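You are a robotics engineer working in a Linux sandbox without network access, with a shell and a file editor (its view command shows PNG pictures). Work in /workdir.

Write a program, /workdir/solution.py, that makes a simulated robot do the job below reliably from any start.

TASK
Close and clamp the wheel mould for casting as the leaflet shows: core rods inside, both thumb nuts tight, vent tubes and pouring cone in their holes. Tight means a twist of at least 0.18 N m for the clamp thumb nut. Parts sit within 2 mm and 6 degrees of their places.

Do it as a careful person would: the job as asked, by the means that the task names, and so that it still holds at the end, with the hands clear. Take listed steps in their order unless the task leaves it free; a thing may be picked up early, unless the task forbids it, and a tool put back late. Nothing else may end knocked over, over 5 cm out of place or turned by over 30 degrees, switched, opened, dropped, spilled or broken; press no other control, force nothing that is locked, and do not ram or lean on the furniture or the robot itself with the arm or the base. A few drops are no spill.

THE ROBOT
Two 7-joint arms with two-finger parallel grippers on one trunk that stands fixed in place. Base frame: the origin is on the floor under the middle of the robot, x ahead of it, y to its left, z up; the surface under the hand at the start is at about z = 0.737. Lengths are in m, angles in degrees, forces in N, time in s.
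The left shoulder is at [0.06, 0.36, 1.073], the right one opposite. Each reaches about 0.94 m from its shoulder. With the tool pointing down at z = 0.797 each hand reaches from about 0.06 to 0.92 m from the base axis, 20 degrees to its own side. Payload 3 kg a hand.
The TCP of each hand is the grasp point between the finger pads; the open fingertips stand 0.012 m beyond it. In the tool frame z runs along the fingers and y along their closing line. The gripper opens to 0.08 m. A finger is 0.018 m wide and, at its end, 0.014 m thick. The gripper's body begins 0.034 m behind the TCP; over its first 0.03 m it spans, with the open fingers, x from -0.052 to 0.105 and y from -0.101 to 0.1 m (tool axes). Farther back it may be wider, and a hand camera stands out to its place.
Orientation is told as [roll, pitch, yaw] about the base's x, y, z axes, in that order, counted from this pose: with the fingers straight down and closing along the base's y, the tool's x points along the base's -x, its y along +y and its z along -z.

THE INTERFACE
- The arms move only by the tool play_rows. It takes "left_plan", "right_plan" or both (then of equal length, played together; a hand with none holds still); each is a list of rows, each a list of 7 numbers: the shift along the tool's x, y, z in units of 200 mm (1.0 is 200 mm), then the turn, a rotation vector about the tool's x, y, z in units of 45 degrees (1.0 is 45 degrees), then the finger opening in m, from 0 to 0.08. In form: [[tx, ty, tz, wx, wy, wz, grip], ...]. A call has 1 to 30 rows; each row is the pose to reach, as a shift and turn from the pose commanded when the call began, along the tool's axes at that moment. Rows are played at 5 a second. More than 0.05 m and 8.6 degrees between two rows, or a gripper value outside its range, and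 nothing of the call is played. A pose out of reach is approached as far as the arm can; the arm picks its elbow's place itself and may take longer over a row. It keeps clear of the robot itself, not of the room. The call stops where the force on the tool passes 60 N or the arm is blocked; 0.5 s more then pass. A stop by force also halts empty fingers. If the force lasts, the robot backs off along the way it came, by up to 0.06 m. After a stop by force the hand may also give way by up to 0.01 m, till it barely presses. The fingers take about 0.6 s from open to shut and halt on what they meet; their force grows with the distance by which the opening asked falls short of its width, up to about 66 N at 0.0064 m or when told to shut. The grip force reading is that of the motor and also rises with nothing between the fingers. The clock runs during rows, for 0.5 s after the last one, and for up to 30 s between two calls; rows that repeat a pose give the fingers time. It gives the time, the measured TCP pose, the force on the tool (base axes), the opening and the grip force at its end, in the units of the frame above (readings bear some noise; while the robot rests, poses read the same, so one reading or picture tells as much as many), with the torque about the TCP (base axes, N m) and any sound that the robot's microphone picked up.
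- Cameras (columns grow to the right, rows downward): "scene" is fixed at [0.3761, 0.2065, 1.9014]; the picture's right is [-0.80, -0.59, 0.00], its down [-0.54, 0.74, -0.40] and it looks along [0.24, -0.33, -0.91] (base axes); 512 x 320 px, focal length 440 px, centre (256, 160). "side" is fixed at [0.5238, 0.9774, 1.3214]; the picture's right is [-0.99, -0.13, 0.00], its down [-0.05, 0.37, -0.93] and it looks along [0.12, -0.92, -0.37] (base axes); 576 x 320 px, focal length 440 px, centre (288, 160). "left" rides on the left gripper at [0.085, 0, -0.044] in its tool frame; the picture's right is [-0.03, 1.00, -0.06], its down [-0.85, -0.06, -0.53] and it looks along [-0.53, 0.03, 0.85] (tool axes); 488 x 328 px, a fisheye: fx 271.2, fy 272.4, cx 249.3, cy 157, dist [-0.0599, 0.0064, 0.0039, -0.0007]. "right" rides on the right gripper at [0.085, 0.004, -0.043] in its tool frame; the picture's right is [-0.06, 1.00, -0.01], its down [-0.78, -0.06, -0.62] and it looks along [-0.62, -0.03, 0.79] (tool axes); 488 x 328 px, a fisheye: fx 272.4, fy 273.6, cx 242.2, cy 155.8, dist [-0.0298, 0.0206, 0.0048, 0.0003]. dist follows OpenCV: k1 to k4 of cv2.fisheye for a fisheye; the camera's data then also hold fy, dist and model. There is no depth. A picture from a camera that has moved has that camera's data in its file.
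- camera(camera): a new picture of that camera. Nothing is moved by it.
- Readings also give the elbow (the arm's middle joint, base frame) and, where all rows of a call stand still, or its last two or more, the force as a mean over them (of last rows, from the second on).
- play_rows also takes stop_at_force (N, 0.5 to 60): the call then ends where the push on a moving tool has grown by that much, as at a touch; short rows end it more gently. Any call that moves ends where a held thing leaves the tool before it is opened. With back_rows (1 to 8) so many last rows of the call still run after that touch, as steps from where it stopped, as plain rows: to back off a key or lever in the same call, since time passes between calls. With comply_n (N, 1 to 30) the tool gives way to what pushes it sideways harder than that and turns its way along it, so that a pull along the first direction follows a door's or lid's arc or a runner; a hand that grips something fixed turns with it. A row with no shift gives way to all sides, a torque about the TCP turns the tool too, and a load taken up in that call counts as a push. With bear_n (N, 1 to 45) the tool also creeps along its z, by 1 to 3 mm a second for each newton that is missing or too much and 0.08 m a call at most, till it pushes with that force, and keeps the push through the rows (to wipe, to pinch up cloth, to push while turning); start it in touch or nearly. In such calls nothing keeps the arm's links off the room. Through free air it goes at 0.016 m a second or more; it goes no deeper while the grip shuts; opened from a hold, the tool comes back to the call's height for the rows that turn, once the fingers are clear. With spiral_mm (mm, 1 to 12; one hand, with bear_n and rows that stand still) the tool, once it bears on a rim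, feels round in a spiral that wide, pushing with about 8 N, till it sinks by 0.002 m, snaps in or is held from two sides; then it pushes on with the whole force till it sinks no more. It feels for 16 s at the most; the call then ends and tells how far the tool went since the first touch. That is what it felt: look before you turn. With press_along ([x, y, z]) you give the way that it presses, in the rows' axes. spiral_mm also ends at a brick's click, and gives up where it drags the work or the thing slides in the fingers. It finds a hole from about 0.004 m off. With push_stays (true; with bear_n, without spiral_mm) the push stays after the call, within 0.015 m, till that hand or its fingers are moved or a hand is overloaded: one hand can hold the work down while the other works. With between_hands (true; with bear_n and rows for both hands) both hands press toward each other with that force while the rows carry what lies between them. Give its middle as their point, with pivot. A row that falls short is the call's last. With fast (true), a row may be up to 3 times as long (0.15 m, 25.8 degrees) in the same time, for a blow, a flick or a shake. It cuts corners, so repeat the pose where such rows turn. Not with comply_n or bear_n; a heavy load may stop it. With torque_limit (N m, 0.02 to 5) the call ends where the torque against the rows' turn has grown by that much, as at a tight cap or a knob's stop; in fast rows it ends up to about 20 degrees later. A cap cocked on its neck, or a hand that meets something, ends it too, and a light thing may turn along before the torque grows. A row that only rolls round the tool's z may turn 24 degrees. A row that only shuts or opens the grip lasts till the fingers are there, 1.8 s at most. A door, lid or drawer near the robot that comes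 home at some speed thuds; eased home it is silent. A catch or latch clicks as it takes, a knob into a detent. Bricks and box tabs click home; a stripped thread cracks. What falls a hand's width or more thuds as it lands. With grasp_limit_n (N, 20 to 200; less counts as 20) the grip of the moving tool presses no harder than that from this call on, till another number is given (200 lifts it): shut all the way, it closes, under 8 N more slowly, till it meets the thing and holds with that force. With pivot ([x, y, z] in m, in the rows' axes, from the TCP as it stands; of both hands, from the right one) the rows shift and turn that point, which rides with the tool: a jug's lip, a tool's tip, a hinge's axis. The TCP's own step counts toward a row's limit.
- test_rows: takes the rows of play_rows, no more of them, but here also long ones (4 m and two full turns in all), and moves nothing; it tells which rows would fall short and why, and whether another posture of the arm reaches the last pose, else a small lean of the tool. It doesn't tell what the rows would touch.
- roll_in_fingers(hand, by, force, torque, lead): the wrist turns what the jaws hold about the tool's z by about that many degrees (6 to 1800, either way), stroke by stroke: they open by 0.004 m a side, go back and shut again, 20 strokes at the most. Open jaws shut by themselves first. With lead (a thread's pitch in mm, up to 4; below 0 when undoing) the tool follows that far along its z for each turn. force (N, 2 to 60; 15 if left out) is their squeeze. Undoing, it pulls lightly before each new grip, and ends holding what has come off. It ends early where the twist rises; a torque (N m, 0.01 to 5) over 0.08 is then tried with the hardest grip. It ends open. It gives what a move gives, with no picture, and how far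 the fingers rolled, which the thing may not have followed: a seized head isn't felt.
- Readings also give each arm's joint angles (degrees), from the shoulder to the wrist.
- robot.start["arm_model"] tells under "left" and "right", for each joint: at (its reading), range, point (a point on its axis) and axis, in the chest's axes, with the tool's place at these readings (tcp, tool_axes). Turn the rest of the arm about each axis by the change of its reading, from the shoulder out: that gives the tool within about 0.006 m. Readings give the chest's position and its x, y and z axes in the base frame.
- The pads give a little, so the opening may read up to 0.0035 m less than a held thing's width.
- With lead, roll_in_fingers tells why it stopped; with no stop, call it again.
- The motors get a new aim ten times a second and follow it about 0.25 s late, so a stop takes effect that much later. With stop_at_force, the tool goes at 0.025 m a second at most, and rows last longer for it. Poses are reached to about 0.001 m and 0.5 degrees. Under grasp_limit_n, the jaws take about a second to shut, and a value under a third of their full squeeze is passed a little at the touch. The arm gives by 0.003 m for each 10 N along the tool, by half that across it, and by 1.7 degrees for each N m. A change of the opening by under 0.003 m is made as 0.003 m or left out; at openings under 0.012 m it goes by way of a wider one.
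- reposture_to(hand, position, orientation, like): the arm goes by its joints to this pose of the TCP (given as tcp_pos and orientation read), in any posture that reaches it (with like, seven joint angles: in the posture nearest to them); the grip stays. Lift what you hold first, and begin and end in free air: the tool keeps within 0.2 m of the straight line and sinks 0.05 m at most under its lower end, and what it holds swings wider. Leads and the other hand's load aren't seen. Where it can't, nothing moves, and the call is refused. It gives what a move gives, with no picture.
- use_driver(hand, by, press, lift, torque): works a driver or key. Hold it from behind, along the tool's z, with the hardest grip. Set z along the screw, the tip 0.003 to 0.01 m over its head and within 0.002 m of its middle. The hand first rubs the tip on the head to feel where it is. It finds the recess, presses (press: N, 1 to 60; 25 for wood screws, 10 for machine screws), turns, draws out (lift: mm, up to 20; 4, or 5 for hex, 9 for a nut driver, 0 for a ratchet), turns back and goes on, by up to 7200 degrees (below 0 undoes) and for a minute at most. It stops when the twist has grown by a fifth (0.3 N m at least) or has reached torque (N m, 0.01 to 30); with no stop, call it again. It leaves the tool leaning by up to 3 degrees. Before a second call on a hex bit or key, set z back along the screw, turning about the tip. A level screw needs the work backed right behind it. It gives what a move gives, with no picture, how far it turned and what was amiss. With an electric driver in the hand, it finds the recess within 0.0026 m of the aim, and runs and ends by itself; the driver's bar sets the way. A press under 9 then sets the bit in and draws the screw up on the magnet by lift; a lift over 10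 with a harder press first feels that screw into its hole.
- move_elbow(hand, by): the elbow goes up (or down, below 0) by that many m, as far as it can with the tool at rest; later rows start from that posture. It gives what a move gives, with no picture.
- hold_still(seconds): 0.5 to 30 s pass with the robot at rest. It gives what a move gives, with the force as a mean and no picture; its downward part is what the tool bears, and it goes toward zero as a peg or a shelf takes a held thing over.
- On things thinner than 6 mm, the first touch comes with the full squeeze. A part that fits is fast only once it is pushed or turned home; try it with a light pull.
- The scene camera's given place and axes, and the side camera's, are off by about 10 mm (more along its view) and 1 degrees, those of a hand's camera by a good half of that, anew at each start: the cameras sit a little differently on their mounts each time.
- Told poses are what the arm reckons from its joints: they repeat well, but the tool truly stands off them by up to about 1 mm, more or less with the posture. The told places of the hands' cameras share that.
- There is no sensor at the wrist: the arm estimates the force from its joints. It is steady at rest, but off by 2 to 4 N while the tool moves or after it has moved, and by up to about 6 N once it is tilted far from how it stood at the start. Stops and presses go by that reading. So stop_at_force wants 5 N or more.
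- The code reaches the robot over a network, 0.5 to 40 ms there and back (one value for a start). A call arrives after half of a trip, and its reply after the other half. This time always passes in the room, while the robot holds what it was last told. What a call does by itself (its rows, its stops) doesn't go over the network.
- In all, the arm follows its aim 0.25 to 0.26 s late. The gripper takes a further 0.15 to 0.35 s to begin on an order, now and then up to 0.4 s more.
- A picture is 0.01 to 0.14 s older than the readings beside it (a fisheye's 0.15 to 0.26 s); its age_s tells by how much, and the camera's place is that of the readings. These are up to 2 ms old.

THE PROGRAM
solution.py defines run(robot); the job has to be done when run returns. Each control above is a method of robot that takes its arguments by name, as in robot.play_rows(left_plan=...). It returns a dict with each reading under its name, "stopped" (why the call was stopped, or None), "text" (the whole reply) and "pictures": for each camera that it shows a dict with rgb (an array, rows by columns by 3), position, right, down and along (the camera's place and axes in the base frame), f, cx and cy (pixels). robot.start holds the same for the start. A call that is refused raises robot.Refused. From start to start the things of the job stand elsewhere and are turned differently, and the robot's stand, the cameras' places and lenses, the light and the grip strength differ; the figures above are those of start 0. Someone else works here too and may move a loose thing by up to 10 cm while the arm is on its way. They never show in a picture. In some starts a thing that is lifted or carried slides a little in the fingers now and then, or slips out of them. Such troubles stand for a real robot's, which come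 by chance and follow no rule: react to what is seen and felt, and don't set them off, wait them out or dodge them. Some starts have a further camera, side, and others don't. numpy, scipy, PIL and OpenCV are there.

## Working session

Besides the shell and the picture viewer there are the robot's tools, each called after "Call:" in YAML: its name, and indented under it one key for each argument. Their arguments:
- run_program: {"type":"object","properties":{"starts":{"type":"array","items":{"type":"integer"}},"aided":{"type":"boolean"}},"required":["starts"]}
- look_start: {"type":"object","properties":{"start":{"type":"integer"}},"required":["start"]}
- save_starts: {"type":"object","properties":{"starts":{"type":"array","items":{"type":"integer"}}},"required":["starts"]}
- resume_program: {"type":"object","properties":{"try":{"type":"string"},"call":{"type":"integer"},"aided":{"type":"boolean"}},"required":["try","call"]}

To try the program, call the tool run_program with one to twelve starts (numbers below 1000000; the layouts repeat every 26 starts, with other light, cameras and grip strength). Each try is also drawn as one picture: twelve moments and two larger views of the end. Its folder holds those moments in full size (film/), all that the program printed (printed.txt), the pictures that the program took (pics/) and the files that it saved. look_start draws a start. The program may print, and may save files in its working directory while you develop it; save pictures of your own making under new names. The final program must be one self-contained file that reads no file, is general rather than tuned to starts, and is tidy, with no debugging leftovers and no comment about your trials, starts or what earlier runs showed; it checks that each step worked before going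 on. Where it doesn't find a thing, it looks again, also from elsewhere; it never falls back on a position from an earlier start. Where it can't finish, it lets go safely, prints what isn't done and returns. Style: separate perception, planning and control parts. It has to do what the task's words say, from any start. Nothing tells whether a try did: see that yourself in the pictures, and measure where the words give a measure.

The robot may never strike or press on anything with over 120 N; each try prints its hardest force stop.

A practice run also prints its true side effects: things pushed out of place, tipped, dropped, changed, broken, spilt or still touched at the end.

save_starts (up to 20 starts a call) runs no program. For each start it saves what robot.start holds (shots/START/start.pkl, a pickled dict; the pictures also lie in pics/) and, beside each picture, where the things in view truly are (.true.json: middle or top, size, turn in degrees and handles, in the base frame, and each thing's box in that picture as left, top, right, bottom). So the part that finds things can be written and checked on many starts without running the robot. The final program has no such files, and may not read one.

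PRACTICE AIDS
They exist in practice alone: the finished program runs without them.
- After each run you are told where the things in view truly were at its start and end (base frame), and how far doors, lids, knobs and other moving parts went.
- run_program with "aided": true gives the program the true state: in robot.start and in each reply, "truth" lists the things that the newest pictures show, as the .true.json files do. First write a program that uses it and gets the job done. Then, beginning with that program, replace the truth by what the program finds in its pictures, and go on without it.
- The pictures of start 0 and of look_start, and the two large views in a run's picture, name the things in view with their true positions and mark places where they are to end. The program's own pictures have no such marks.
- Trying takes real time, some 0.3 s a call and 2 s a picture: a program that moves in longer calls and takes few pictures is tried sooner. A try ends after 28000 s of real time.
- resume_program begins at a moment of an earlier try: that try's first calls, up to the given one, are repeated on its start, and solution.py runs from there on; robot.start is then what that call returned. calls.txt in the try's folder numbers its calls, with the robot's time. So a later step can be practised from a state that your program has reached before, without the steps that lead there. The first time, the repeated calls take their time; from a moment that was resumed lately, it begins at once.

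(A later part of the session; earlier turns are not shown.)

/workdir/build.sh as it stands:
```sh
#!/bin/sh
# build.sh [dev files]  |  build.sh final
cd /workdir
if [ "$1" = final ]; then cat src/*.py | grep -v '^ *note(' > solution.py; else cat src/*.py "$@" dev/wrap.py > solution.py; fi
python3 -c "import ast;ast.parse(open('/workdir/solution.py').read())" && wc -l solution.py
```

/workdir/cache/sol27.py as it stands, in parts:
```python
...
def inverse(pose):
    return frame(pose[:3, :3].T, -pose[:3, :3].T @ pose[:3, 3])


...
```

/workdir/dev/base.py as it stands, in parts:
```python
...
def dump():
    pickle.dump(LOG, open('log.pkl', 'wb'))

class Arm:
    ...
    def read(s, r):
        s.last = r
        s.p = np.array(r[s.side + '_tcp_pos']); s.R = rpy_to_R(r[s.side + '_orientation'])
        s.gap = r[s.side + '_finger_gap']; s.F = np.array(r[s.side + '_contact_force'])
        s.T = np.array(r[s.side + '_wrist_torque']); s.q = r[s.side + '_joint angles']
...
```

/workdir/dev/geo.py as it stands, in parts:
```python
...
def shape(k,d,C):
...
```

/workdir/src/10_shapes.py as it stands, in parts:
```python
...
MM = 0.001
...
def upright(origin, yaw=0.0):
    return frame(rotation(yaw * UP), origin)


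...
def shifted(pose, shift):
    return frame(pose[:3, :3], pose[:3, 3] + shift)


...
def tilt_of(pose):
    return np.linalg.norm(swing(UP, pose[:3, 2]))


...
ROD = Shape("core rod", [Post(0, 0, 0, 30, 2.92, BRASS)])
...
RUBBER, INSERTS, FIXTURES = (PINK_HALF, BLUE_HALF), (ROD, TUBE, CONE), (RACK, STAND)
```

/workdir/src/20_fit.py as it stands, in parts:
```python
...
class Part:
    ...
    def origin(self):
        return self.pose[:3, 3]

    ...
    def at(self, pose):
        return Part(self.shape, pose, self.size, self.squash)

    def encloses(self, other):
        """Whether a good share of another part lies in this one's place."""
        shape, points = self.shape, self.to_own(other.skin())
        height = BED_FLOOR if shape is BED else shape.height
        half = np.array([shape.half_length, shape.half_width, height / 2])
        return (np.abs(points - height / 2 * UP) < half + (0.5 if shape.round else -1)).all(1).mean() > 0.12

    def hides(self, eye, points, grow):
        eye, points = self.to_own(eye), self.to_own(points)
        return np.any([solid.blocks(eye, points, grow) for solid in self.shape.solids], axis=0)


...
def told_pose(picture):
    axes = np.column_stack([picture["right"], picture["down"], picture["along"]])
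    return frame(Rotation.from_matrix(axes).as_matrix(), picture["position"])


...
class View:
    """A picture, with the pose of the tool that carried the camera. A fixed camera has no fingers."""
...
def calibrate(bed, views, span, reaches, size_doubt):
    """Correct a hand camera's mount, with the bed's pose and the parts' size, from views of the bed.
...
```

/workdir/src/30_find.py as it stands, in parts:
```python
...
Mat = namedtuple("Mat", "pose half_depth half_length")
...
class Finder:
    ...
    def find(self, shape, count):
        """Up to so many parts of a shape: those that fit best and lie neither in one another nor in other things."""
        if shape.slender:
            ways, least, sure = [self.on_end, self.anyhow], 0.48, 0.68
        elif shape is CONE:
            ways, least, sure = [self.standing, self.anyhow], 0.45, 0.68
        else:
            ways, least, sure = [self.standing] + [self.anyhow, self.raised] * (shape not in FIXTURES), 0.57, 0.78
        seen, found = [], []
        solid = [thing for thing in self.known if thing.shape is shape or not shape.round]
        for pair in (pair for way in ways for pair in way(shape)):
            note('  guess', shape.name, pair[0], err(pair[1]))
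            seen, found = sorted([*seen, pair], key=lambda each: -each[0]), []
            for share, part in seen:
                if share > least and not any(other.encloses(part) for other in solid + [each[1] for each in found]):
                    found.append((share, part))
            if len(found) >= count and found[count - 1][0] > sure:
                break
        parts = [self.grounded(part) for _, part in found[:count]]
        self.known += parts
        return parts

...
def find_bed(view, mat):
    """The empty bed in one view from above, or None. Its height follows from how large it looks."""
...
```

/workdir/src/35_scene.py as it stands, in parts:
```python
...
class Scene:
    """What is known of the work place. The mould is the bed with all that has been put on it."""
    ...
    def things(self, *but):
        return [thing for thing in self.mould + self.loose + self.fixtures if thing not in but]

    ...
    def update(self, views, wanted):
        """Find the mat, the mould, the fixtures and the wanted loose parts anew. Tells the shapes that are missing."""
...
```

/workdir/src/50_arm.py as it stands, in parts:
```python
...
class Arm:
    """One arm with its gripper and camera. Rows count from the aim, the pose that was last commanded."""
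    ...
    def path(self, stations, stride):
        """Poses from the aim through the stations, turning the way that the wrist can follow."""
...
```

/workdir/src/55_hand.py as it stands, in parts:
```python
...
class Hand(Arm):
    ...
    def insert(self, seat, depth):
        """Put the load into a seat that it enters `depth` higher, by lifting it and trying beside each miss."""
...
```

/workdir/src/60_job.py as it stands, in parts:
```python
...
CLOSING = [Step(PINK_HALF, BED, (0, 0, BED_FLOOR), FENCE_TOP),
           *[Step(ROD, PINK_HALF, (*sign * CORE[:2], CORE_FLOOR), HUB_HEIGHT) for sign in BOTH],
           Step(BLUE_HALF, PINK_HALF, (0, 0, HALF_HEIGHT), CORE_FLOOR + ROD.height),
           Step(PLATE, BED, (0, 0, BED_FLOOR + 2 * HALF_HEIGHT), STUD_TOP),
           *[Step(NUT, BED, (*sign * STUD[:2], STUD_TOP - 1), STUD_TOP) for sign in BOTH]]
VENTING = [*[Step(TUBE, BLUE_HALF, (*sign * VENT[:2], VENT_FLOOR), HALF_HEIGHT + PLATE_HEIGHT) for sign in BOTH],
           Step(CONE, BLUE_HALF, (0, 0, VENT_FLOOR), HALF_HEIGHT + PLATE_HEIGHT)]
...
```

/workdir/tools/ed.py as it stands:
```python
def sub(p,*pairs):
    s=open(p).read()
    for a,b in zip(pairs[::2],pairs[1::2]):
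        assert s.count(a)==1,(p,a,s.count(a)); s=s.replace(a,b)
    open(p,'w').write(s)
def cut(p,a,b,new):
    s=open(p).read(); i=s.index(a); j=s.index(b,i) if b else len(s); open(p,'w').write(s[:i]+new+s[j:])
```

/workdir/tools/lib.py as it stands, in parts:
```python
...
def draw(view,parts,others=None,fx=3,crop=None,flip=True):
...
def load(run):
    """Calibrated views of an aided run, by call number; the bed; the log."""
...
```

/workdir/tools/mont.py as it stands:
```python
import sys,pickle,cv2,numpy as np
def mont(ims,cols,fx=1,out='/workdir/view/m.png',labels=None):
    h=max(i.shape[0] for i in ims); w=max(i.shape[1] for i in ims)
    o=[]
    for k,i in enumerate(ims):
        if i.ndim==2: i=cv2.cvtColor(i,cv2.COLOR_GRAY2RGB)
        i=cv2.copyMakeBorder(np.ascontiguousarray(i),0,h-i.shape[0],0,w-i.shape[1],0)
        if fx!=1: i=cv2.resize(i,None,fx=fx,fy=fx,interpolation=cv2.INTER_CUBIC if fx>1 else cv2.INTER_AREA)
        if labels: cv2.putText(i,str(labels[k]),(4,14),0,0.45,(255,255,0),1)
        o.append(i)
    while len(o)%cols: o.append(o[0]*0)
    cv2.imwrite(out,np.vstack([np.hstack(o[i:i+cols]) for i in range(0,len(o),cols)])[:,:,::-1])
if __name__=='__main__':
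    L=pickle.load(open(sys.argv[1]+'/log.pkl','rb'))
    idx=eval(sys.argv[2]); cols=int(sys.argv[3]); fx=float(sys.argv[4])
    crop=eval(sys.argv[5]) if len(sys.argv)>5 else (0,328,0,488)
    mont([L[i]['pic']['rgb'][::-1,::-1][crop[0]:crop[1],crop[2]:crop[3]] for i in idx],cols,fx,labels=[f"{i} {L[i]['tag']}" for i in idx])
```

View /workdir/view/v32.png

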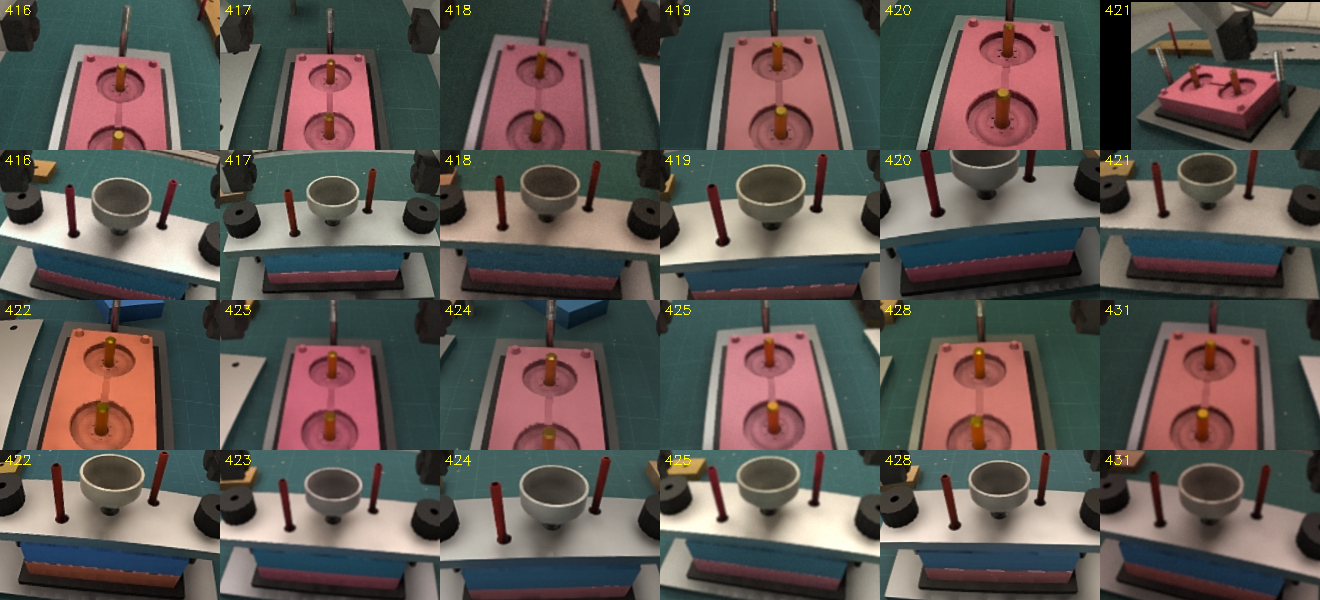

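View /workdir/view/m.png

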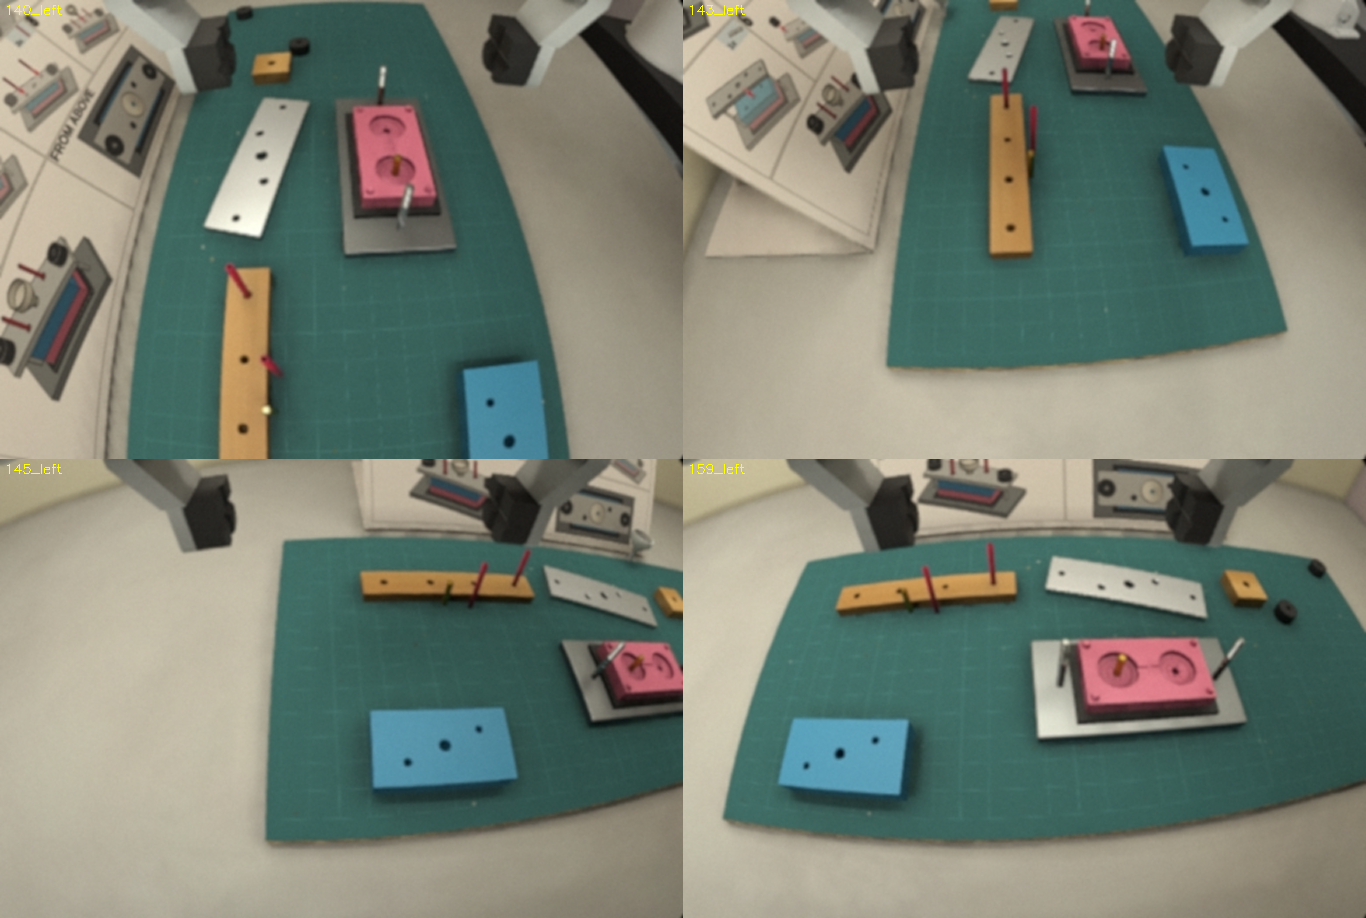

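Call:
save_starts:
  starts: [416,500,501,502,503,504,505,506,507,508,509,510,511,512,513,514,515,516,517,518]

```text
shots/416: start.pkl, pics/000_scene.true.json, pics/000_right.true.json, pics/000_left.true.json, pics/000_side.true.json
shots/500: start.pkl, pics/000_scene.true.json, pics/000_right.true.json, pics/000_left.true.json, pics/000_side.true.json
shots/501: start.pkl, pics/000_scene.true.json, pics/000_right.true.json, pics/000_left.true.json, pics/000_side.true.json
shots/502: start.pkl, pics/000_scene.true.json, pics/000_right.true.json, pics/000_left.true.json, pics/000_side.true.json
shots/503: start.pkl, pics/000_scene.true.json, pics/000_right.true.json, pics/000_left.true.json, pics/000_side.true.json
shots/504: start.pkl, pics/000_scene.true.json, pics/000_right.true.json, pics/000_left.true.json, pics/000_side.true.json
shots/505: start.pkl, pics/000_scene.true.json, pics/000_right.true.json, pics/000_left.true.json, pics/000_side.true.json
shots/506: start.pkl, pics/000_scene.true.json, pics/000_right.true.json, pics/000_left.true.json, pics/000_side.true.json
shots/507: start.pkl, pics/000_scene.true.json, pics/000_right.true.json, pics/000_left.true.json, pics/000_side.true.json
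shots/508: start.pkl, pics/000_scene.true.json, pics/000_right.true.json, pics/000_left.true.json, pics/000_side.true.json
shots/509: start.pkl, pics/000_scene.true.json, pics/000_right.true.json, pics/000_left.true.json, pics/000_side.true.json
shots/510: start.pkl, pics/000_scene.true.json, pics/000_right.true.json, pics/000_left.true.json, pics/000_side.true.json
shots/511: start.pkl, pics/000_scene.true.json, pics/000_right.true.json, pics/000_left.true.json, pics/000_side.true.json
shots/512: start.pkl, pics/000_scene.true.json, pics/000_right.true.json, pics/000_left.true.json, pics/000_side.true.json
shots/513: start.pkl, pics/000_scene.true.json, pics/000_right.true.json, pics/000_left.true.json, pics/000_side.true.json
shots/514: start.pkl, pics/000_scene.true.json, pics/000_right.true.json, pics/000_left.true.json, pics/000_side.true.json
shots/515: start.pkl, pics/000_scene.true.json, pics/000_right.true.json, pics/000_left.true.json, pics/000_side.true.json
shots/516: start.pkl, pics/000_scene.true.json, pics/000_right.true.json, pics/000_left.true.json, pics/000_side.true.json
shots/517: start.pkl, pics/000_scene.true.json, pics/000_right.true.json, pics/000_left.true.json, pics/000_side.true.json
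shots/518: start.pkl, pics/000_scene.true.json, pics/000_right.true.json, pics/000_left.true.json, pics/000_side.true.json
```

```bash
cd /workdir && python3 - <<'E'
import sys,glob,os; sys.path.insert(0,'/workdir/tools')
from mont import mont
from PIL import Image; import numpy as np
fs=sorted(glob.glob('runs/032_start416/pics/*t.png'))
fs=[f for f in fs if 180<int(os.path.basename(f)[:3])<300][:30:2]
mont([np.array(Image.open(f).convert('RGB'))[::-1,::-1] for f in fs],4,.7,labels=[os.path.basename(f) for f in fs])
E
```

```text
(no output)
```

View /workdir/view/m.png

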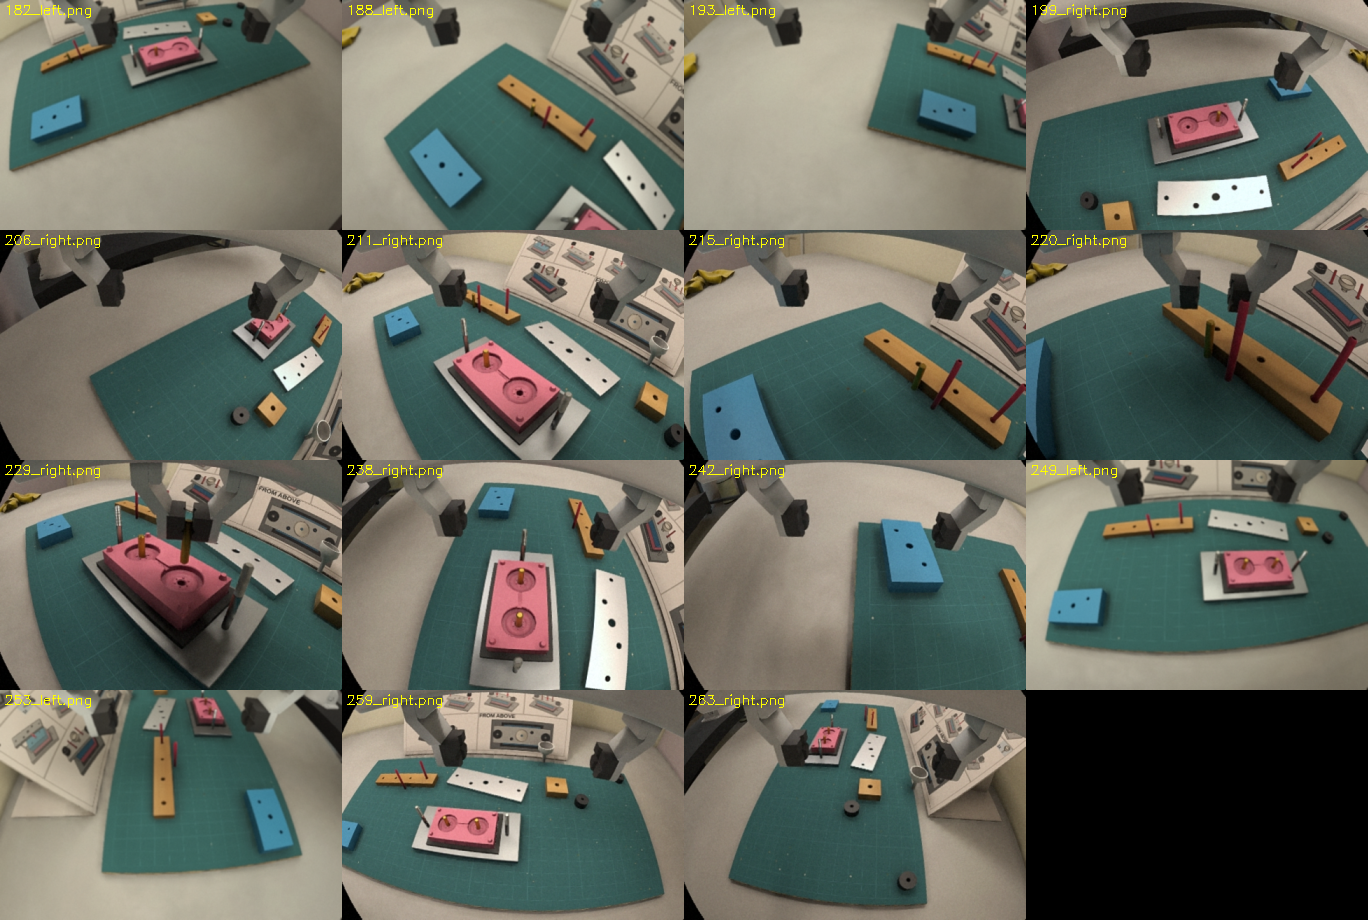

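```bash
cd /workdir && cat > tools/nolog.py <<'E'
"""Calibrated views of a final-build run, from its pictures alone."""
exec(open('/workdir/tools/lib.py').read())
import json,types
from PIL import Image
def plain_views(run,s):
    st=pickle.load(open(f'/workdir/shots/{s}/start.pkl','rb')); R=types.SimpleNamespace(start=st)
    arms={k:Arm(R,k,dict(st)) for k in('left','right')}; V={}
    for f in sorted(glob.glob(f'/workdir/runs/{run}_start{s}/pics/*t.png'),key=lambda f:int(os.path.basename(f).split('_')[0])):
        n,side=os.path.basename(f)[:-4].split('_')
        if int(n)==0: continue
        p=json.load(open(f[:-3]+'json')); p['rgb']=np.array(Image.open(f).convert('RGB')); a=arms[side]
        V[int(n)]=v=View(p,a.mount,told_pose(p)@inverse(a.told_mounts[0]),.08); v.side=side
    vs=list(V.values())[2:]
    bed=find_bed(vs[0],Mat(upright(vs[0].tool[:3,3]+(.07,0,-.18)),.15,.35)); beds={}
    for some,sd in ((vs[1:8],.03),(vs[8:15],1e-5)):
        bed=bed.at(bed.pose); beds[some[0].side]=bed
        for k in range(7): calibrate(bed,some[:k+1],30,(8,6,4,3,2,2),sd)
        print(calibrate(bed,some,0,(2,2,2),sd))
    a,b=beds.values()
    for v in V.values():
        if v.side==vs[8].side: v.tool=shifted(v.tool,a.origin-b.origin)
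    return V,a,{k:x.reach for k,x in arms.items()}
E
cat > /tmp/t.py <<'E'
exec(open('/workdir/tools/nolog.py').read())
V,bed,reaches=plain_views('032',416); ks=list(V); print(ks[:70])
def err(p): return (p.middle/MM).round(1), round(tilt_of(p.pose))
def note(*a):
    if 'rod' in str(a[1]) or a[0]=='survey': print(*a)
sc=Scene(Mat(upright(bed.origin+(.045,0,0)),.15,.35)); sc.mould=[bed]
views=[V[k] for k in ks[17:25]]; print(sc.update(views,[s.shape for s in CLOSING+VENTING]))
rods=[p for p in sc.loose if p.shape is ROD]; rods.sort(key=lambda p:p.origin[1])
mont([draw(v,rods,sc.things(),3,(330,330)) for v in views],4,1)
pickle.dump((V,bed,reaches,sc),open('/tmp/416.pkl','wb')) if 0 else None
E
python3 /tmp/t.py
```

```text
0.9973677913376405
0.9744722631320569
[2, 3, 7, 11, 14, 16, 19, 21, 24, 26, 32, 35, 37, 40, 42, 45, 47, 50, 52, 55, 57, 61, 64, 66, 69, 72, 74, 76, 78, 82, 86, 91, 104, 108, 110, 112, 114, 118, 123, 128, 136, 138, 140, 143, 145, 148, 151, 153, 155, 159, 161, 163, 166, 169, 171, 173, 176, 182, 184, 188, 191, 193, 197, 199, 202, 206, 208, 211, 213, 215]
  guess core rod 0.5805084745762712 (array([797.4,  20.4, 759.3]), 0)
  guess core rod 0.7875647668393783 (array([807.1,  85.2, 758.6]), 0)
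  guess core rod 0.3333333333333333 (array([806. ,  78.4, 759.8]), 0)
  guess core rod 0.304 (array([795. ,  18.3, 758.4]), 0)
  guess core rod 0.26126126126126126 (array([800.9, -74.2, 758.8]), 0)
  guess core rod 0.22362869198312235 (array([795.2,  10.7, 758.8]), 0)
  guess core rod 0.614406779661017 (array([797.3,  20.6, 759.7]), 0)
  guess core rod 0.8186528497409327 (array([807.2,  85.3, 759.3]), 0)
  guess core rod 0.7038510029645185 (array([801.5, -71.5, 748.2]), 87)
survey 12 12 ('half', (array([667. ,  72.4, 753. ]), 0)) ('half', (array([ 632.7, -336.9,  753.4]), 0)) ('late', (array([ 785. , -173.7,  748.4]), 0)) (' nut', (array([ 733. , -339.8,  752. ]), 0)) (' nut', (array([ 796.3, -462.2,  752.7]), 0)) ('cone', (array([ 851. , -293.3,  767. ]), 0)) ('tube', (array([803.6, -54.6, 772. ]), 0)) ('tube', (array([790.7,  -2.3, 770.1]), 0)) (' rod', (array([807.2,  85.3, 758.3]), 0)) (' rod', (array([801.5, -71.5, 748.2]), 87))
[]
```

View /workdir/view/m.png

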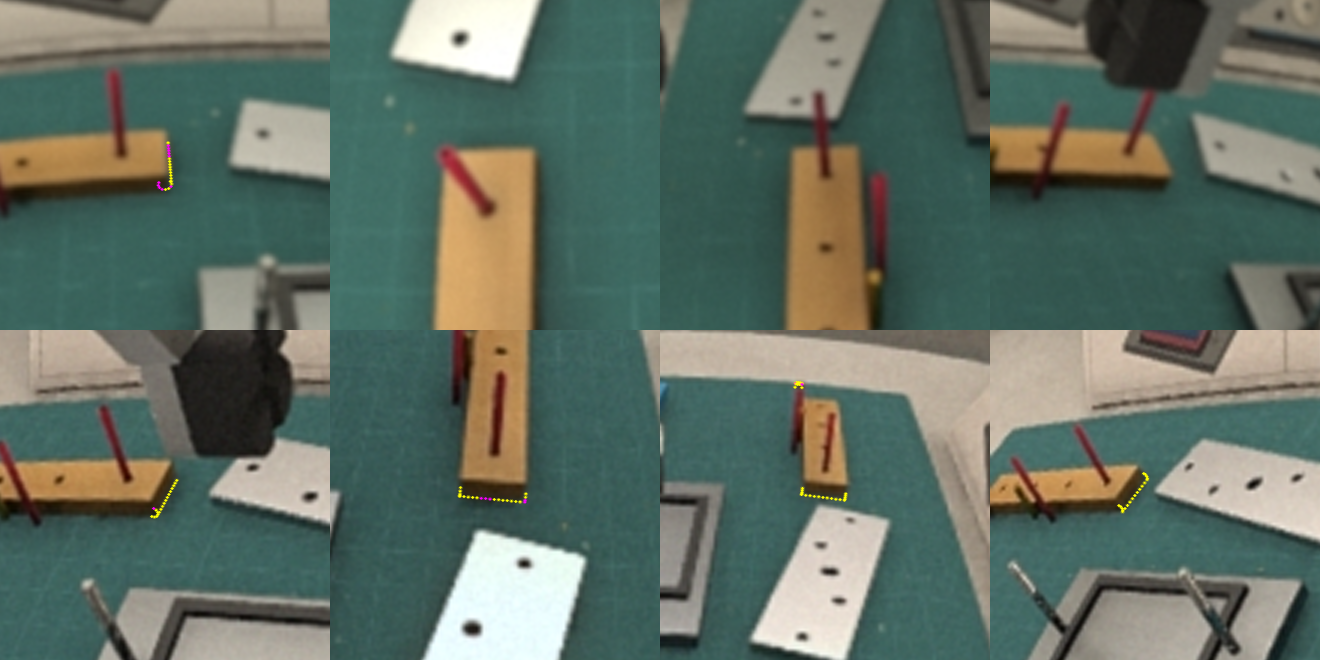

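```bash
cd /workdir && python3 - <<'E'
import sys; sys.path.insert(0,'tools')
from ed import *
sub('src/20_fit.py',
'''    def hides(self, eye, points, grow):
        eye, points = self.to_own''','''    def rules_out(self, other):
        """Whether this part leaves no room for another. Round ones sit in holes, in a fixture's only upright."""
        has_hole = self.shape is not other.shape and (self.shape not in FIXTURES or tilt_of(other.pose) < 25)
        return not (other.shape.round and has_hole) and self.encloses(other)

    def hides(self, eye, points, grow):
        eye, points = self.to_own''')
sub('src/30_find.py',
'''        solid = [thing for thing in self.known if thing.shape is shape or not shape.round]
''','',
'''                if share > least and not any(other.encloses(part) for other in solid + [each[1] for each in found]):
''','''                others = self.known + [each[1] for each in found]
                if share > least and not any(other.rules_out(part) for other in others):
''')
E
python3 /tmp/t.py | tail -3; cat tools/rerun.py; nproc
```

```text
  guess core rod 0.28636815224103607 (array([791.4,  64.5, 764.5]), 62)
survey 12 12 ('half', (array([667. ,  72.4, 753. ]), 0)) ('half', (array([ 632.7, -336.9,  753.4]), 0)) ('late', (array([ 785. , -173.7,  748.4]), 0)) (' nut', (array([ 733. , -339.8,  752. ]), 0)) (' nut', (array([ 796.3, -462.2,  752.7]), 0)) ('cone', (array([ 851. , -293.3,  767. ]), 0)) ('tube', (array([803.6, -54.6, 772. ]), 0)) ('tube', (array([790.7,  -2.3, 770.1]), 0)) (' rod', (array([807.2,  85.3, 758.3]), 0)) (' rod', (array([797.5,  20.4, 758.3]), 0))
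[]
"""rerun(RUN, upto, file): replays a program on a log and returns its globals and the frames at that call"""
import os; os.environ.setdefault('OPENBLAS_NUM_THREADS','1')
import sys,glob; sys.path.insert(0,'/workdir/tools')
from replay import Replay,Done
from mont import mont
def rerun(run,upto,file=None,withdraw=False):
    a,_,b=str(run).partition('_'); d=glob.glob(f'/workdir/runs/{int(a):03d}_start{b or "*"}')[0]
    file=file or d+'/solution.py'; G={'__name__':'sol'}; os.chdir('/tmp')
    exec(compile(open(file).read(),file,'exec'),G); fr={}
    def stop(*a,**k): pass
    if not withdraw: G['Job'].withdraw=stop
    try: G['run'](Replay(run,upto))
    except Done as e:
        tb=e.__traceback__
        while tb: fr[tb.tb_frame.f_code.co_name]=dict(tb.tb_frame.f_locals); tb=tb.tb_next
        print('stopped at',e,list(fr))
    os.chdir('/workdir'); return G,fr
2
```

```bash
cd /workdir && ./build.sh
```

```text
1898 solution.py
```

Call:
run_program:
  starts: [504,505,507,508,510,511,512,513,514,515,517,518]
  aided: false

```text
start 504: the program ran to its end; ended at 1218 s after 779 calls; force stops 0; side effects: none; picture: runs/034_start504/film.png
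truly, at the start (base frame, m): pink mould half middle [0.575, 0.172, 0.762], turned -72.0 degrees; blue mould half middle [0.612, -0.219, 0.76], turned 22.0 degrees; pressure plate middle [0.722, -0.045, 0.755], turned 91.0 degrees; brass core rod middle [0.743, 0.226, 0.766], turned -17.0 degrees; vent tube middle [0.738, 0.116, 0.779], turned -12.0 degrees; brass core rod middle [0.741, 0.159, 0.768], turned 39.0 degrees; vent tube middle [0.735, 0.074, 0.779], turned 48.0 degrees; pouring cone middle [0.638, -0.146, 0.773], turned 19.0 degrees; clamp thumb nut middle [0.779, -0.189, 0.758], turned -170.0 degrees; clamp thumb nut middle [0.773, -0.294, 0.758], turned -106.0 degrees; clamp bed middle [0.622, -0.028, 0.78], turned -94.0 degrees; teal project board middle [0.665, -0.031, 0.755], turned -94.0 degrees
truly, at the end (base frame, m): pink mould half middle [0.623, -0.029, 0.771], turned -97.0 degrees; blue mould half middle [0.624, -0.029, 0.786], turned 83.0 degrees; pressure plate middle [0.623, -0.03, 0.799], turned 83.0 degrees; brass core rod middle [0.626, -0.007, 0.778], turned -43.0 degrees; vent tube middle [0.617, -0.003, 0.812], turned -50.0 degrees; brass core rod middle [0.621, -0.052, 0.778], turned 16.0 degrees; vent tube middle [0.631, -0.056, 0.812], turned 11.0 degrees; pouring cone middle [0.624, -0.029, 0.807], turned 24.0 degrees; clamp thumb nut middle [0.615, -0.092, 0.809], turned -47.0 degrees; clamp thumb nut middle [0.631, 0.033, 0.809], turned -140.0 degrees
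The mould is closed and clamped, with its tubes and cone in.
cpu 47

start 505: the program ran to its end; ended at 1265 s after 759 calls; force stops 0; side effects: none; picture: runs/034_start505/film.png
truly, at the start (base frame, m): pink mould half middle [0.564, 0.086, 0.762], turned -82.0 degrees; blue mould half middle [0.6, -0.257, 0.761], turned -163.0 degrees; pressure plate middle [0.73, -0.082, 0.756], turned -61.0 degrees; brass core rod middle [0.694, 0.16, 0.766], turned 43.0 degrees; vent tube middle [0.7, 0.07, 0.778], turned 168.0 degrees; brass core rod middle [0.694, 0.107, 0.766], turned -156.0 degrees; vent tube middle [0.721, 0.029, 0.78], turned 156.0 degrees; pouring cone middle [0.725, -0.255, 0.774], turned 170.0 degrees; clamp thumb nut middle [0.785, -0.036, 0.759], turned -105.0 degrees; clamp thumb nut middle [0.683, -0.329, 0.759], turned 70.0 degrees; clamp bed middle [0.62, -0.081, 0.781], turned -89.0 degrees; teal project board middle [0.662, -0.08, 0.755], turned -89.0 degrees
truly, at the end (base frame, m): pink mould half middle [0.622, -0.081, 0.772], turned -92.0 degrees; blue mould half middle [0.622, -0.081, 0.787], turned -92.0 degrees; pressure plate middle [0.622, -0.082, 0.799], turned -92.0 degrees; brass core rod middle [0.621, -0.104, 0.778], turned 13.0 degrees; vent tube middle [0.612, -0.056, 0.812], turned 129.0 degrees; brass core rod middle [0.623, -0.059, 0.778], turned -167.0 degrees; vent tube middle [0.631, -0.107, 0.812], turned 147.0 degrees; pouring cone middle [0.622, -0.082, 0.807], turned -143.0 degrees; clamp thumb nut middle [0.619, -0.144, 0.809], turned -152.0 degrees; clamp thumb nut middle [0.623, -0.02, 0.809], turned -59.0 degrees
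The mould is closed and clamped, with its tubes and cone in.
cpu 49

start 507: the program ran to its end; ended at 1676 s after 912 calls; force stops 0; side effects: none; picture: runs/034_start507/film.png
truly, at the start (base frame, m): pink mould half middle [0.657, -0.003, 0.768], turned -169.0 degrees; blue mould half middle [0.577, 0.346, 0.766], turned 155.0 degrees; pressure plate middle [0.725, 0.136, 0.761], turned -93.0 degrees; brass core rod middle [0.693, 0.379, 0.774], turned -40.0 degrees; vent tube middle [0.702, 0.29, 0.787], turned -97.0 degrees; brass core rod middle [0.697, 0.334, 0.774], turned -59.0 degrees; vent tube middle [0.706, 0.245, 0.787], turned -114.0 degrees; pouring cone middle [0.759, -0.017, 0.78], turned -109.0 degrees; clamp thumb nut middle [0.695, -0.067, 0.764], turned 64.0 degrees; clamp thumb nut middle [0.684, -0.161, 0.764], turned 6.0 degrees; clamp bed middle [0.608, 0.121, 0.788], turned -84.0 degrees; teal project board middle [0.653, 0.125, 0.761], turned -84.0 degrees
truly, at the end (base frame, m): pink mould half middle [0.612, 0.121, 0.778], turned -87.0 degrees; blue mould half middle [0.613, 0.121, 0.794], turned 93.0 degrees; pressure plate middle [0.612, 0.121, 0.807], turned -87.0 degrees; brass core rod middle [0.611, 0.145, 0.785], turned -72.0 degrees; vent tube middle [0.625, 0.095, 0.82], turned -139.0 degrees; brass core rod middle [0.613, 0.097, 0.785], turned -77.0 degrees; vent tube middle [0.6, 0.147, 0.821], turned -153.0 degrees; pouring cone middle [0.612, 0.121, 0.816], turned -66.0 degrees; clamp thumb nut middle [0.615, 0.056, 0.818], turned 47.0 degrees; clamp thumb nut middle [0.609, 0.187, 0.818], turned -110.0 degrees
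Setback: the pressure plate slipped out of the fingers.
Setback: the pressure plate is not where it was.
The mould is closed and clamped, with its tubes and cone in.
cpu 107

start 508: the program ran to its end; ended at 1165 s after 667 calls; force stops 0; side effects: none; picture: runs/034_start508/film.png
truly, at the start (base frame, m): pink mould half middle [0.666, -0.145, 0.753], turned 75.0 degrees; blue mould half middle [0.677, 0.253, 0.751], turned 95.0 degrees; pressure plate middle [0.772, 0.017, 0.746], turned 87.0 degrees; brass core rod middle [0.779, 0.259, 0.757], turned 153.0 degrees; vent tube middle [0.792, 0.16, 0.771], turned -14.0 degrees; brass core rod middle [0.768, 0.194, 0.757], turned 151.0 degrees; vent tube middle [0.789, 0.116, 0.771], turned 99.0 degrees; pouring cone middle [0.847, -0.174, 0.765], turned -88.0 degrees; clamp thumb nut middle [0.745, -0.112, 0.749], turned 103.0 degrees; clamp thumb nut middle [0.774, -0.324, 0.749], turned 172.0 degrees; clamp bed middle [0.677, 0.011, 0.772], turned -93.0 degrees; teal project board middle [0.721, 0.009, 0.746], turned -93.0 degrees
truly, at the end (base frame, m): pink mould half middle [0.678, 0.009, 0.763], turned 87.0 degrees; blue mould half middle [0.678, 0.009, 0.778], turned 87.0 degrees; pressure plate middle [0.678, 0.008, 0.791], turned 87.0 degrees; brass core rod middle [0.679, 0.032, 0.77], turned 133.0 degrees; vent tube middle [0.688, -0.018, 0.804], turned -58.0 degrees; brass core rod middle [0.677, -0.014, 0.77], turned 137.0 degrees; vent tube middle [0.669, 0.035, 0.804], turned 60.0 degrees; pouring cone middle [0.678, 0.008, 0.8], turned -33.0 degrees; clamp thumb nut middle [0.675, -0.055, 0.801], turned -66.0 degrees; clamp thumb nut middle [0.681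, 0.073, 0.802], turned -154.0 degrees
The mould is closed and clamped, with its tubes and cone in.
cpu 62

start 510: the program ran to its end; ended at 1211 s after 720 calls; force stops 0; side effects: none; picture: runs/034_start510/film.png
truly, at the start (base frame, m): pink mould half middle [0.57, -0.203, 0.75], turned 169.0 degrees; blue mould half middle [0.643, 0.152, 0.749], turned 115.0 degrees; pressure plate middle [0.725, -0.079, 0.744], turned 98.0 degrees; brass core rod middle [0.755, 0.145, 0.754], turned 15.0 degrees; vent tube middle [0.729, 0.07, 0.768], turned -5.0 degrees; brass core rod middle [0.748, 0.095, 0.754], turned 1.0 degrees; vent tube middle [0.725, 0.029, 0.768], turned 170.0 degrees; pouring cone middle [0.729, -0.238, 0.762], turned 153.0 degrees; clamp thumb nut middle [0.753, -0.176, 0.747], turned -16.0 degrees; clamp thumb nut middle [0.735, -0.325, 0.747], turned -71.0 degrees; clamp bed middle [0.612, -0.066, 0.768], turned -96.0 degrees; teal project board middle [0.654, -0.071, 0.744], turned -96.0 degrees; mould leaflet middle [0.924, -0.083, 0.865], turned -99.0 degrees
truly, at the end (base frame, m): pink mould half middle [0.612, -0.067, 0.76], turned -98.0 degrees; blue mould half middle [0.612, -0.067, 0.774], turned 82.0 degrees; pressure plate middle [0.611, -0.068, 0.786], turned 82.0 degrees; brass core rod middle [0.615, -0.046, 0.766], turned -12.0 degrees; vent tube middle [0.619, -0.094, 0.799], turned -42.0 degrees; brass core rod middle [0.609, -0.09, 0.766], turned -53.0 degrees; vent tube middle [0.605, -0.041, 0.799], turned 127.0 degrees; pouring cone middle [0.612, -0.068, 0.795], turned -163.0 degrees; clamp thumb nut middle [0.604, -0.128, 0.797], turned 35.0 degrees; clamp thumb nut middle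 [0.62, -0.007, 0.797], turned -130.0 degrees
The mould is closed and clamped, with its tubes and cone in.
cpu 45

start 511: the program ran to its end; ended at 1213 s after 715 calls; force stops 0; side effects: none; picture: runs/034_start511/film.png
truly, at the start (base frame, m): pink mould half middle [0.589, 0.152, 0.769], turned 73.0 degrees; blue mould half middle [0.618, -0.226, 0.767], turned 47.0 degrees; pressure plate middle [0.729, -0.073, 0.763], turned 119.0 degrees; brass core rod middle [0.712, 0.184, 0.775], turned -30.0 degrees; vent tube middle [0.691, 0.085, 0.786], turned 137.0 degrees; brass core rod middle [0.686, 0.15, 0.773], turned 161.0 degrees; vent tube middle [0.725, 0.028, 0.786], turned -159.0 degrees; pouring cone middle [0.769, 0.035, 0.781], turned -85.0 degrees; clamp thumb nut middle [0.78, -0.204, 0.765], turned 72.0 degrees; clamp thumb nut middle [0.666, -0.374, 0.765], turned -85.0 degrees; clamp bed middle [0.61, -0.067, 0.789], turned -88.0 degrees; teal project board middle [0.655, -0.066, 0.762], turned -88.0 degrees
truly, at the end (base frame, m): pink mould half middle [0.61, -0.067, 0.779], turned 89.0 degrees; blue mould half middle [0.61, -0.067, 0.795], turned 89.0 degrees; pressure plate middle [0.61, -0.068, 0.808], turned 89.0 degrees; vent tube middle [0.6, -0.04, 0.822], turned 105.0 degrees; vent tube middle [0.621, -0.094, 0.821], turned -154.0 degrees; pouring cone middle [0.61, -0.067, 0.817], turned -109.0 degrees; clamp thumb nut middle [0.609, -0.133, 0.819], turned -121.0 degrees; clamp thumb nut middle [0.611, -0.002, 0.819], turned -16.0 degrees
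The mould is closed and clamped, with its tubes and cone in.
cpu 47

start 512: the program ran to its end; ended at 1161 s after 698 calls; force stops 0; side effects: none; picture: runs/034_start512/film.png
truly, at the start (base frame, m): pink mould half middle [0.683, -0.165, 0.755], turned 34.0 degrees; blue mould half middle [0.578, 0.147, 0.753], turned -63.0 degrees; pressure plate middle [0.79, -0.021, 0.749], turned 102.0 degrees; brass core rod middle [0.712, 0.235, 0.759], turned 173.0 degrees; vent tube middle [0.751, 0.147, 0.773], turned -72.0 degrees; brass core rod middle [0.744, 0.19, 0.761], turned 119.0 degrees; vent tube middle [0.758, 0.103, 0.773], turned -160.0 degrees; pouring cone middle [0.865, -0.113, 0.767], turned -130.0 degrees; clamp thumb nut middle [0.845, -0.215, 0.751], turned 13.0 degrees; clamp thumb nut middle [0.816, -0.266, 0.751], turned -121.0 degrees; clamp bed middle [0.671, -0.025, 0.774], turned -80.0 degrees; teal project board middle [0.715, -0.017, 0.748], turned -80.0 degrees
truly, at the end (base frame, m): pink mould half middle [0.671, -0.026, 0.765], turned 98.0 degrees; blue mould half middle [0.671, -0.026, 0.781], turned -82.0 degrees; pressure plate middle [0.671, -0.027, 0.793], turned 98.0 degrees; brass core rod middle [0.674, -0.049, 0.772], turned 141.0 degrees; vent tube middle [0.685, -0.05, 0.806], turned -108.0 degrees; brass core rod middle [0.668, -0.003, 0.772], turned 105.0 degrees; vent tube middle [0.657, -0.001, 0.806], turned 164.0 degrees; pouring cone middle [0.671, -0.026, 0.802], turned -71.0 degrees; clamp thumb nut middle [0.679, -0.09, 0.804], turned -100.0 degrees; clamp thumb nut middle [0.662, 0.037, 0.804], turned 24.0 degrees
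The mould is closed and clamped, with its tubes and cone in.
cpu 49

start 513: the program ran to its end; ended at 1216 s after 724 calls; force stops 0; side effects: none; picture: runs/034_start513/film.png
truly, at the start (base frame, m): pink mould half middle [0.621, 0.199, 0.764], turned 174.0 degrees; blue mould half middle [0.603, -0.233, 0.762], turned -179.0 degrees; pressure plate middle [0.727, -0.064, 0.757], turned 89.0 degrees; brass core rod middle [0.782, 0.185, 0.77], turned -161.0 degrees; vent tube middle [0.755, 0.124, 0.78], turned -150.0 degrees; brass core rod middle [0.775, 0.142, 0.77], turned -21.0 degrees; vent tube middle [0.77, 0.032, 0.78], turned 14.0 degrees; pouring cone middle [0.798, -0.15, 0.775], turned -72.0 degrees; clamp thumb nut middle [0.663, -0.289, 0.76], turned 169.0 degrees; clamp thumb nut middle [0.745, -0.289, 0.76], turned -68.0 degrees; clamp bed middle [0.643, -0.038, 0.782], turned -98.0 degrees; teal project board middle [0.686, -0.044, 0.757], turned -98.0 degrees; mould leaflet middle [0.948, -0.081, 0.877], turned -98.0 degrees
truly, at the end (base frame, m): pink mould half middle [0.644, -0.036, 0.773], turned 81.0 degrees; blue mould half middle [0.644, -0.036, 0.789], turned -99.0 degrees; pressure plate middle [0.644, -0.036, 0.801], turned 80.0 degrees; brass core rod middle [0.641, -0.059, 0.78], turned 179.0 degrees; vent tube middle [0.638, -0.009, 0.814], turned 163.0 degrees; brass core rod middle [0.648, -0.013, 0.78], turned -71.0 degrees; vent tube middle [0.65, -0.063, 0.814], turned -30.0 degrees; pouring cone middle [0.644, -0.036, 0.81], turned -14.0 degrees; clamp thumb nut middle [0.654, 0.026, 0.812], turned 94.0 degrees; clamp thumb nut middle [0.634, -0.099, 0.812], turned -63.0 degrees
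The mould is closed and clamped, with its tubes and cone in.
cpu 54

start 514: the program ran to its end; ended at 1278 s after 765 calls; force stops 0; side effects: none; picture: runs/034_start514/film.png
truly, at the start (base frame, m): pink mould half middle [0.629, 0.239, 0.761], turned 88.0 degrees; blue mould half middle [0.625, -0.12, 0.76], turned -115.0 degrees; pressure plate middle [0.722, 0.041, 0.755], turned -97.0 degrees; brass core rod middle [0.747, 0.278, 0.765], turned 123.0 degrees; vent tube middle [0.706, 0.199, 0.777], turned 38.0 degrees; brass core rod middle [0.71, 0.26, 0.765], turned -24.0 degrees; vent tube middle [0.728, 0.164, 0.779], turned 140.0 degrees; pouring cone middle [0.777, -0.035, 0.773], turned -104.0 degrees; clamp thumb nut middle [0.757, -0.148, 0.758], turned -3.0 degrees; clamp thumb nut middle [0.695, -0.193, 0.758], turned -36.0 degrees; clamp bed middle [0.625, 0.058, 0.78], turned -91.0 degrees; teal project board middle [0.667, 0.058, 0.755], turned -91.0 degrees
truly, at the end (base frame, m): pink mould half middle [0.623, 0.055, 0.771], turned 89.0 degrees; blue mould half middle [0.623, 0.055, 0.786], turned -91.0 degrees; pressure plate middle [0.622, 0.055, 0.798], turned -91.0 degrees; brass core rod middle [0.623, 0.077, 0.777], turned 104.0 degrees; vent tube middle [0.613, 0.081, 0.81], turned 0.0 degrees; brass core rod middle [0.622, 0.033, 0.777], turned -46.0 degrees; vent tube middle [0.632, 0.03, 0.81], turned 92.0 degrees; pouring cone middle [0.623, 0.055, 0.806], turned -60.0 degrees; clamp thumb nut middle [0.621, -0.006, 0.808], turned 123.0 degrees; clamp thumb nut middle [0.623, 0.117, 0.808], turned -5.0 degrees
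Setback: the pink mould half slipped out of the fingers.
Setback: the pouring cone slipped out of the fingers.
The mould is closed and clamped, with its tubes and cone in.
cpu 61

start 515: the program ran to its end; ended at 1247 s after 722 calls; force stops 0; side effects: none; picture: runs/034_start515/film.png
truly, at the start (base frame, m): pink mould half middle [0.608, 0.12, 0.755], turned 27.0 degrees; blue mould half middle [0.631, -0.282, 0.753], turned 162.0 degrees; pressure plate middle [0.756, -0.059, 0.748], turned -112.0 degrees; brass core rod middle [0.754, 0.181, 0.759], turned -97.0 degrees; vent tube middle [0.748, 0.101, 0.771], turned -20.0 degrees; brass core rod middle [0.778, 0.133, 0.761], turned 161.0 degrees; vent tube middle [0.767, 0.044, 0.773], turned -160.0 degrees; pouring cone middle [0.747, -0.292, 0.767], turned 49.0 degrees; clamp thumb nut middle [0.813, -0.116, 0.751], turned 86.0 degrees; clamp thumb nut middle [0.716, -0.407, 0.751], turned -93.0 degrees; clamp bed middle [0.644, -0.057, 0.774], turned -97.0 degrees; teal project board middle [0.688, -0.062, 0.747], turned -97.0 degrees
truly, at the end (base frame, m): pink mould half middle [0.644, -0.059, 0.765], turned 81.0 degrees; blue mould half middle [0.644, -0.06, 0.781], turned -99.0 degrees; pressure plate middle [0.643, -0.06, 0.794], turned -99.0 degrees; brass core rod middle [0.648, -0.036, 0.772], turned -142.0 degrees; vent tube middle [0.637, -0.031, 0.807], turned -66.0 degrees; vent tube middle [0.65, -0.088, 0.807], turned 161.0 degrees; pouring cone middle [0.644, -0.06, 0.803], turned 97.0 degrees; clamp thumb nut middle [0.633, -0.125, 0.805], turned 85.0 degrees; clamp thumb nut middle [0.654, 0.006, 0.805], turned 153.0 degrees
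Setback: the right camera does not show the bed clearly.
The mould is closed and clamped, with its tubes and cone in.
cpu 59

start 517: the program ran to its end; ended at 1283 s after 753 calls; force stops 0; side effects: none; picture: runs/034_start517/film.png
truly, at the start (base frame, m): pink mould half middle [0.628, 0.199, 0.75], turned -86.0 degrees; blue mould half middle [0.649, -0.194, 0.749], turned 120.0 degrees; pressure plate middle [0.779, -0.039, 0.744], turned 87.0 degrees; brass core rod middle [0.811, 0.193, 0.756], turned -53.0 degrees; vent tube middle [0.802, 0.108, 0.768], turned 20.0 degrees; brass core rod middle [0.784, 0.156, 0.754], turned 13.0 degrees; vent tube middle [0.798, 0.065, 0.768], turned -133.0 degrees; pouring cone middle [0.86, -0.002, 0.762], turned -175.0 degrees; clamp thumb nut middle [0.827, -0.176, 0.747], turned -142.0 degrees; clamp thumb nut middle [0.672, -0.318, 0.747], turned 87.0 degrees; clamp bed middle [0.682, -0.034, 0.769], turned -96.0 degrees; teal project board middle [0.725, -0.039, 0.743], turned -96.0 degrees
truly, at the end (base frame, m): pink mould half middle [0.679, -0.035, 0.76], turned -98.0 degrees; blue mould half middle [0.68, -0.035, 0.775], turned 82.0 degrees; pressure plate middle [0.679, -0.035, 0.788], turned 82.0 degrees; brass core rod middle [0.676, -0.057, 0.767], turned -54.0 degrees; vent tube middle [0.673, -0.008, 0.801], turned -82.0 degrees; brass core rod middle [0.683, -0.012, 0.767], turned -2.0 degrees; vent tube middle [0.686, -0.061, 0.801], turned -164.0 degrees; pouring cone middle [0.679, -0.035, 0.797], turned -118.0 degrees; clamp thumb nut middle [0.67, -0.097, 0.798], turned -98.0 degrees; clamp thumb nut middle [0.688, 0.028, 0.799], turned 10.0 degrees
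Setback: the blue mould half slipped out of the fingers.
The mould is closed and clamped, with its tubes and cone in.
cpu 58

start 518: the program ran to its end; ended at 1137 s after 696 calls; force stops 0; side effects: none; picture: runs/034_start518/film.png
truly, at the start (base frame, m): pink mould half middle [0.581, -0.182, 0.756], turned -61.0 degrees; blue mould half middle [0.547, 0.163, 0.754], turned 148.0 degrees; pressure plate middle [0.693, -0.03, 0.749], turned 78.0 degrees; brass core rod middle [0.68, 0.227, 0.76], turned 94.0 degrees; vent tube middle [0.685, 0.144, 0.773], turned 107.0 degrees; brass core rod middle [0.705, 0.191, 0.762], turned 153.0 degrees; vent tube middle [0.704, 0.101, 0.775], turned -67.0 degrees; pouring cone middle [0.731, -0.162, 0.768], turned -127.0 degrees; clamp thumb nut middle [0.751, 0.09, 0.752], turned 153.0 degrees; clamp thumb nut middle [0.737, -0.306, 0.752], turned 84.0 degrees; clamp bed middle [0.594, -0.013, 0.775], turned -90.0 degrees; teal project board middle [0.639, -0.013, 0.749], turned -90.0 degrees
truly, at the end (base frame, m): pink mould half middle [0.594, -0.012, 0.766], turned -92.0 degrees; blue mould half middle [0.594, -0.012, 0.782], turned 88.0 degrees; pressure plate middle [0.593, -0.013, 0.795], turned 88.0 degrees; brass core rod middle [0.594, 0.012, 0.773], turned 43.0 degrees; vent tube middle [0.604, -0.04, 0.808], turned 63.0 degrees; brass core rod middle [0.593, -0.036, 0.773], turned 133.0 degrees; vent tube middle [0.584, 0.015, 0.808], turned -93.0 degrees; pouring cone middle [0.594, -0.012, 0.804], turned -91.0 degrees; clamp thumb nut middle [0.591, -0.078, 0.806], turned 34.0 degrees; clamp thumb nut middle [0.596, 0.054, 0.806], turned -84.0 degrees
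The mould is closed and clamped, with its tubes and cone in.
cpu 48
```

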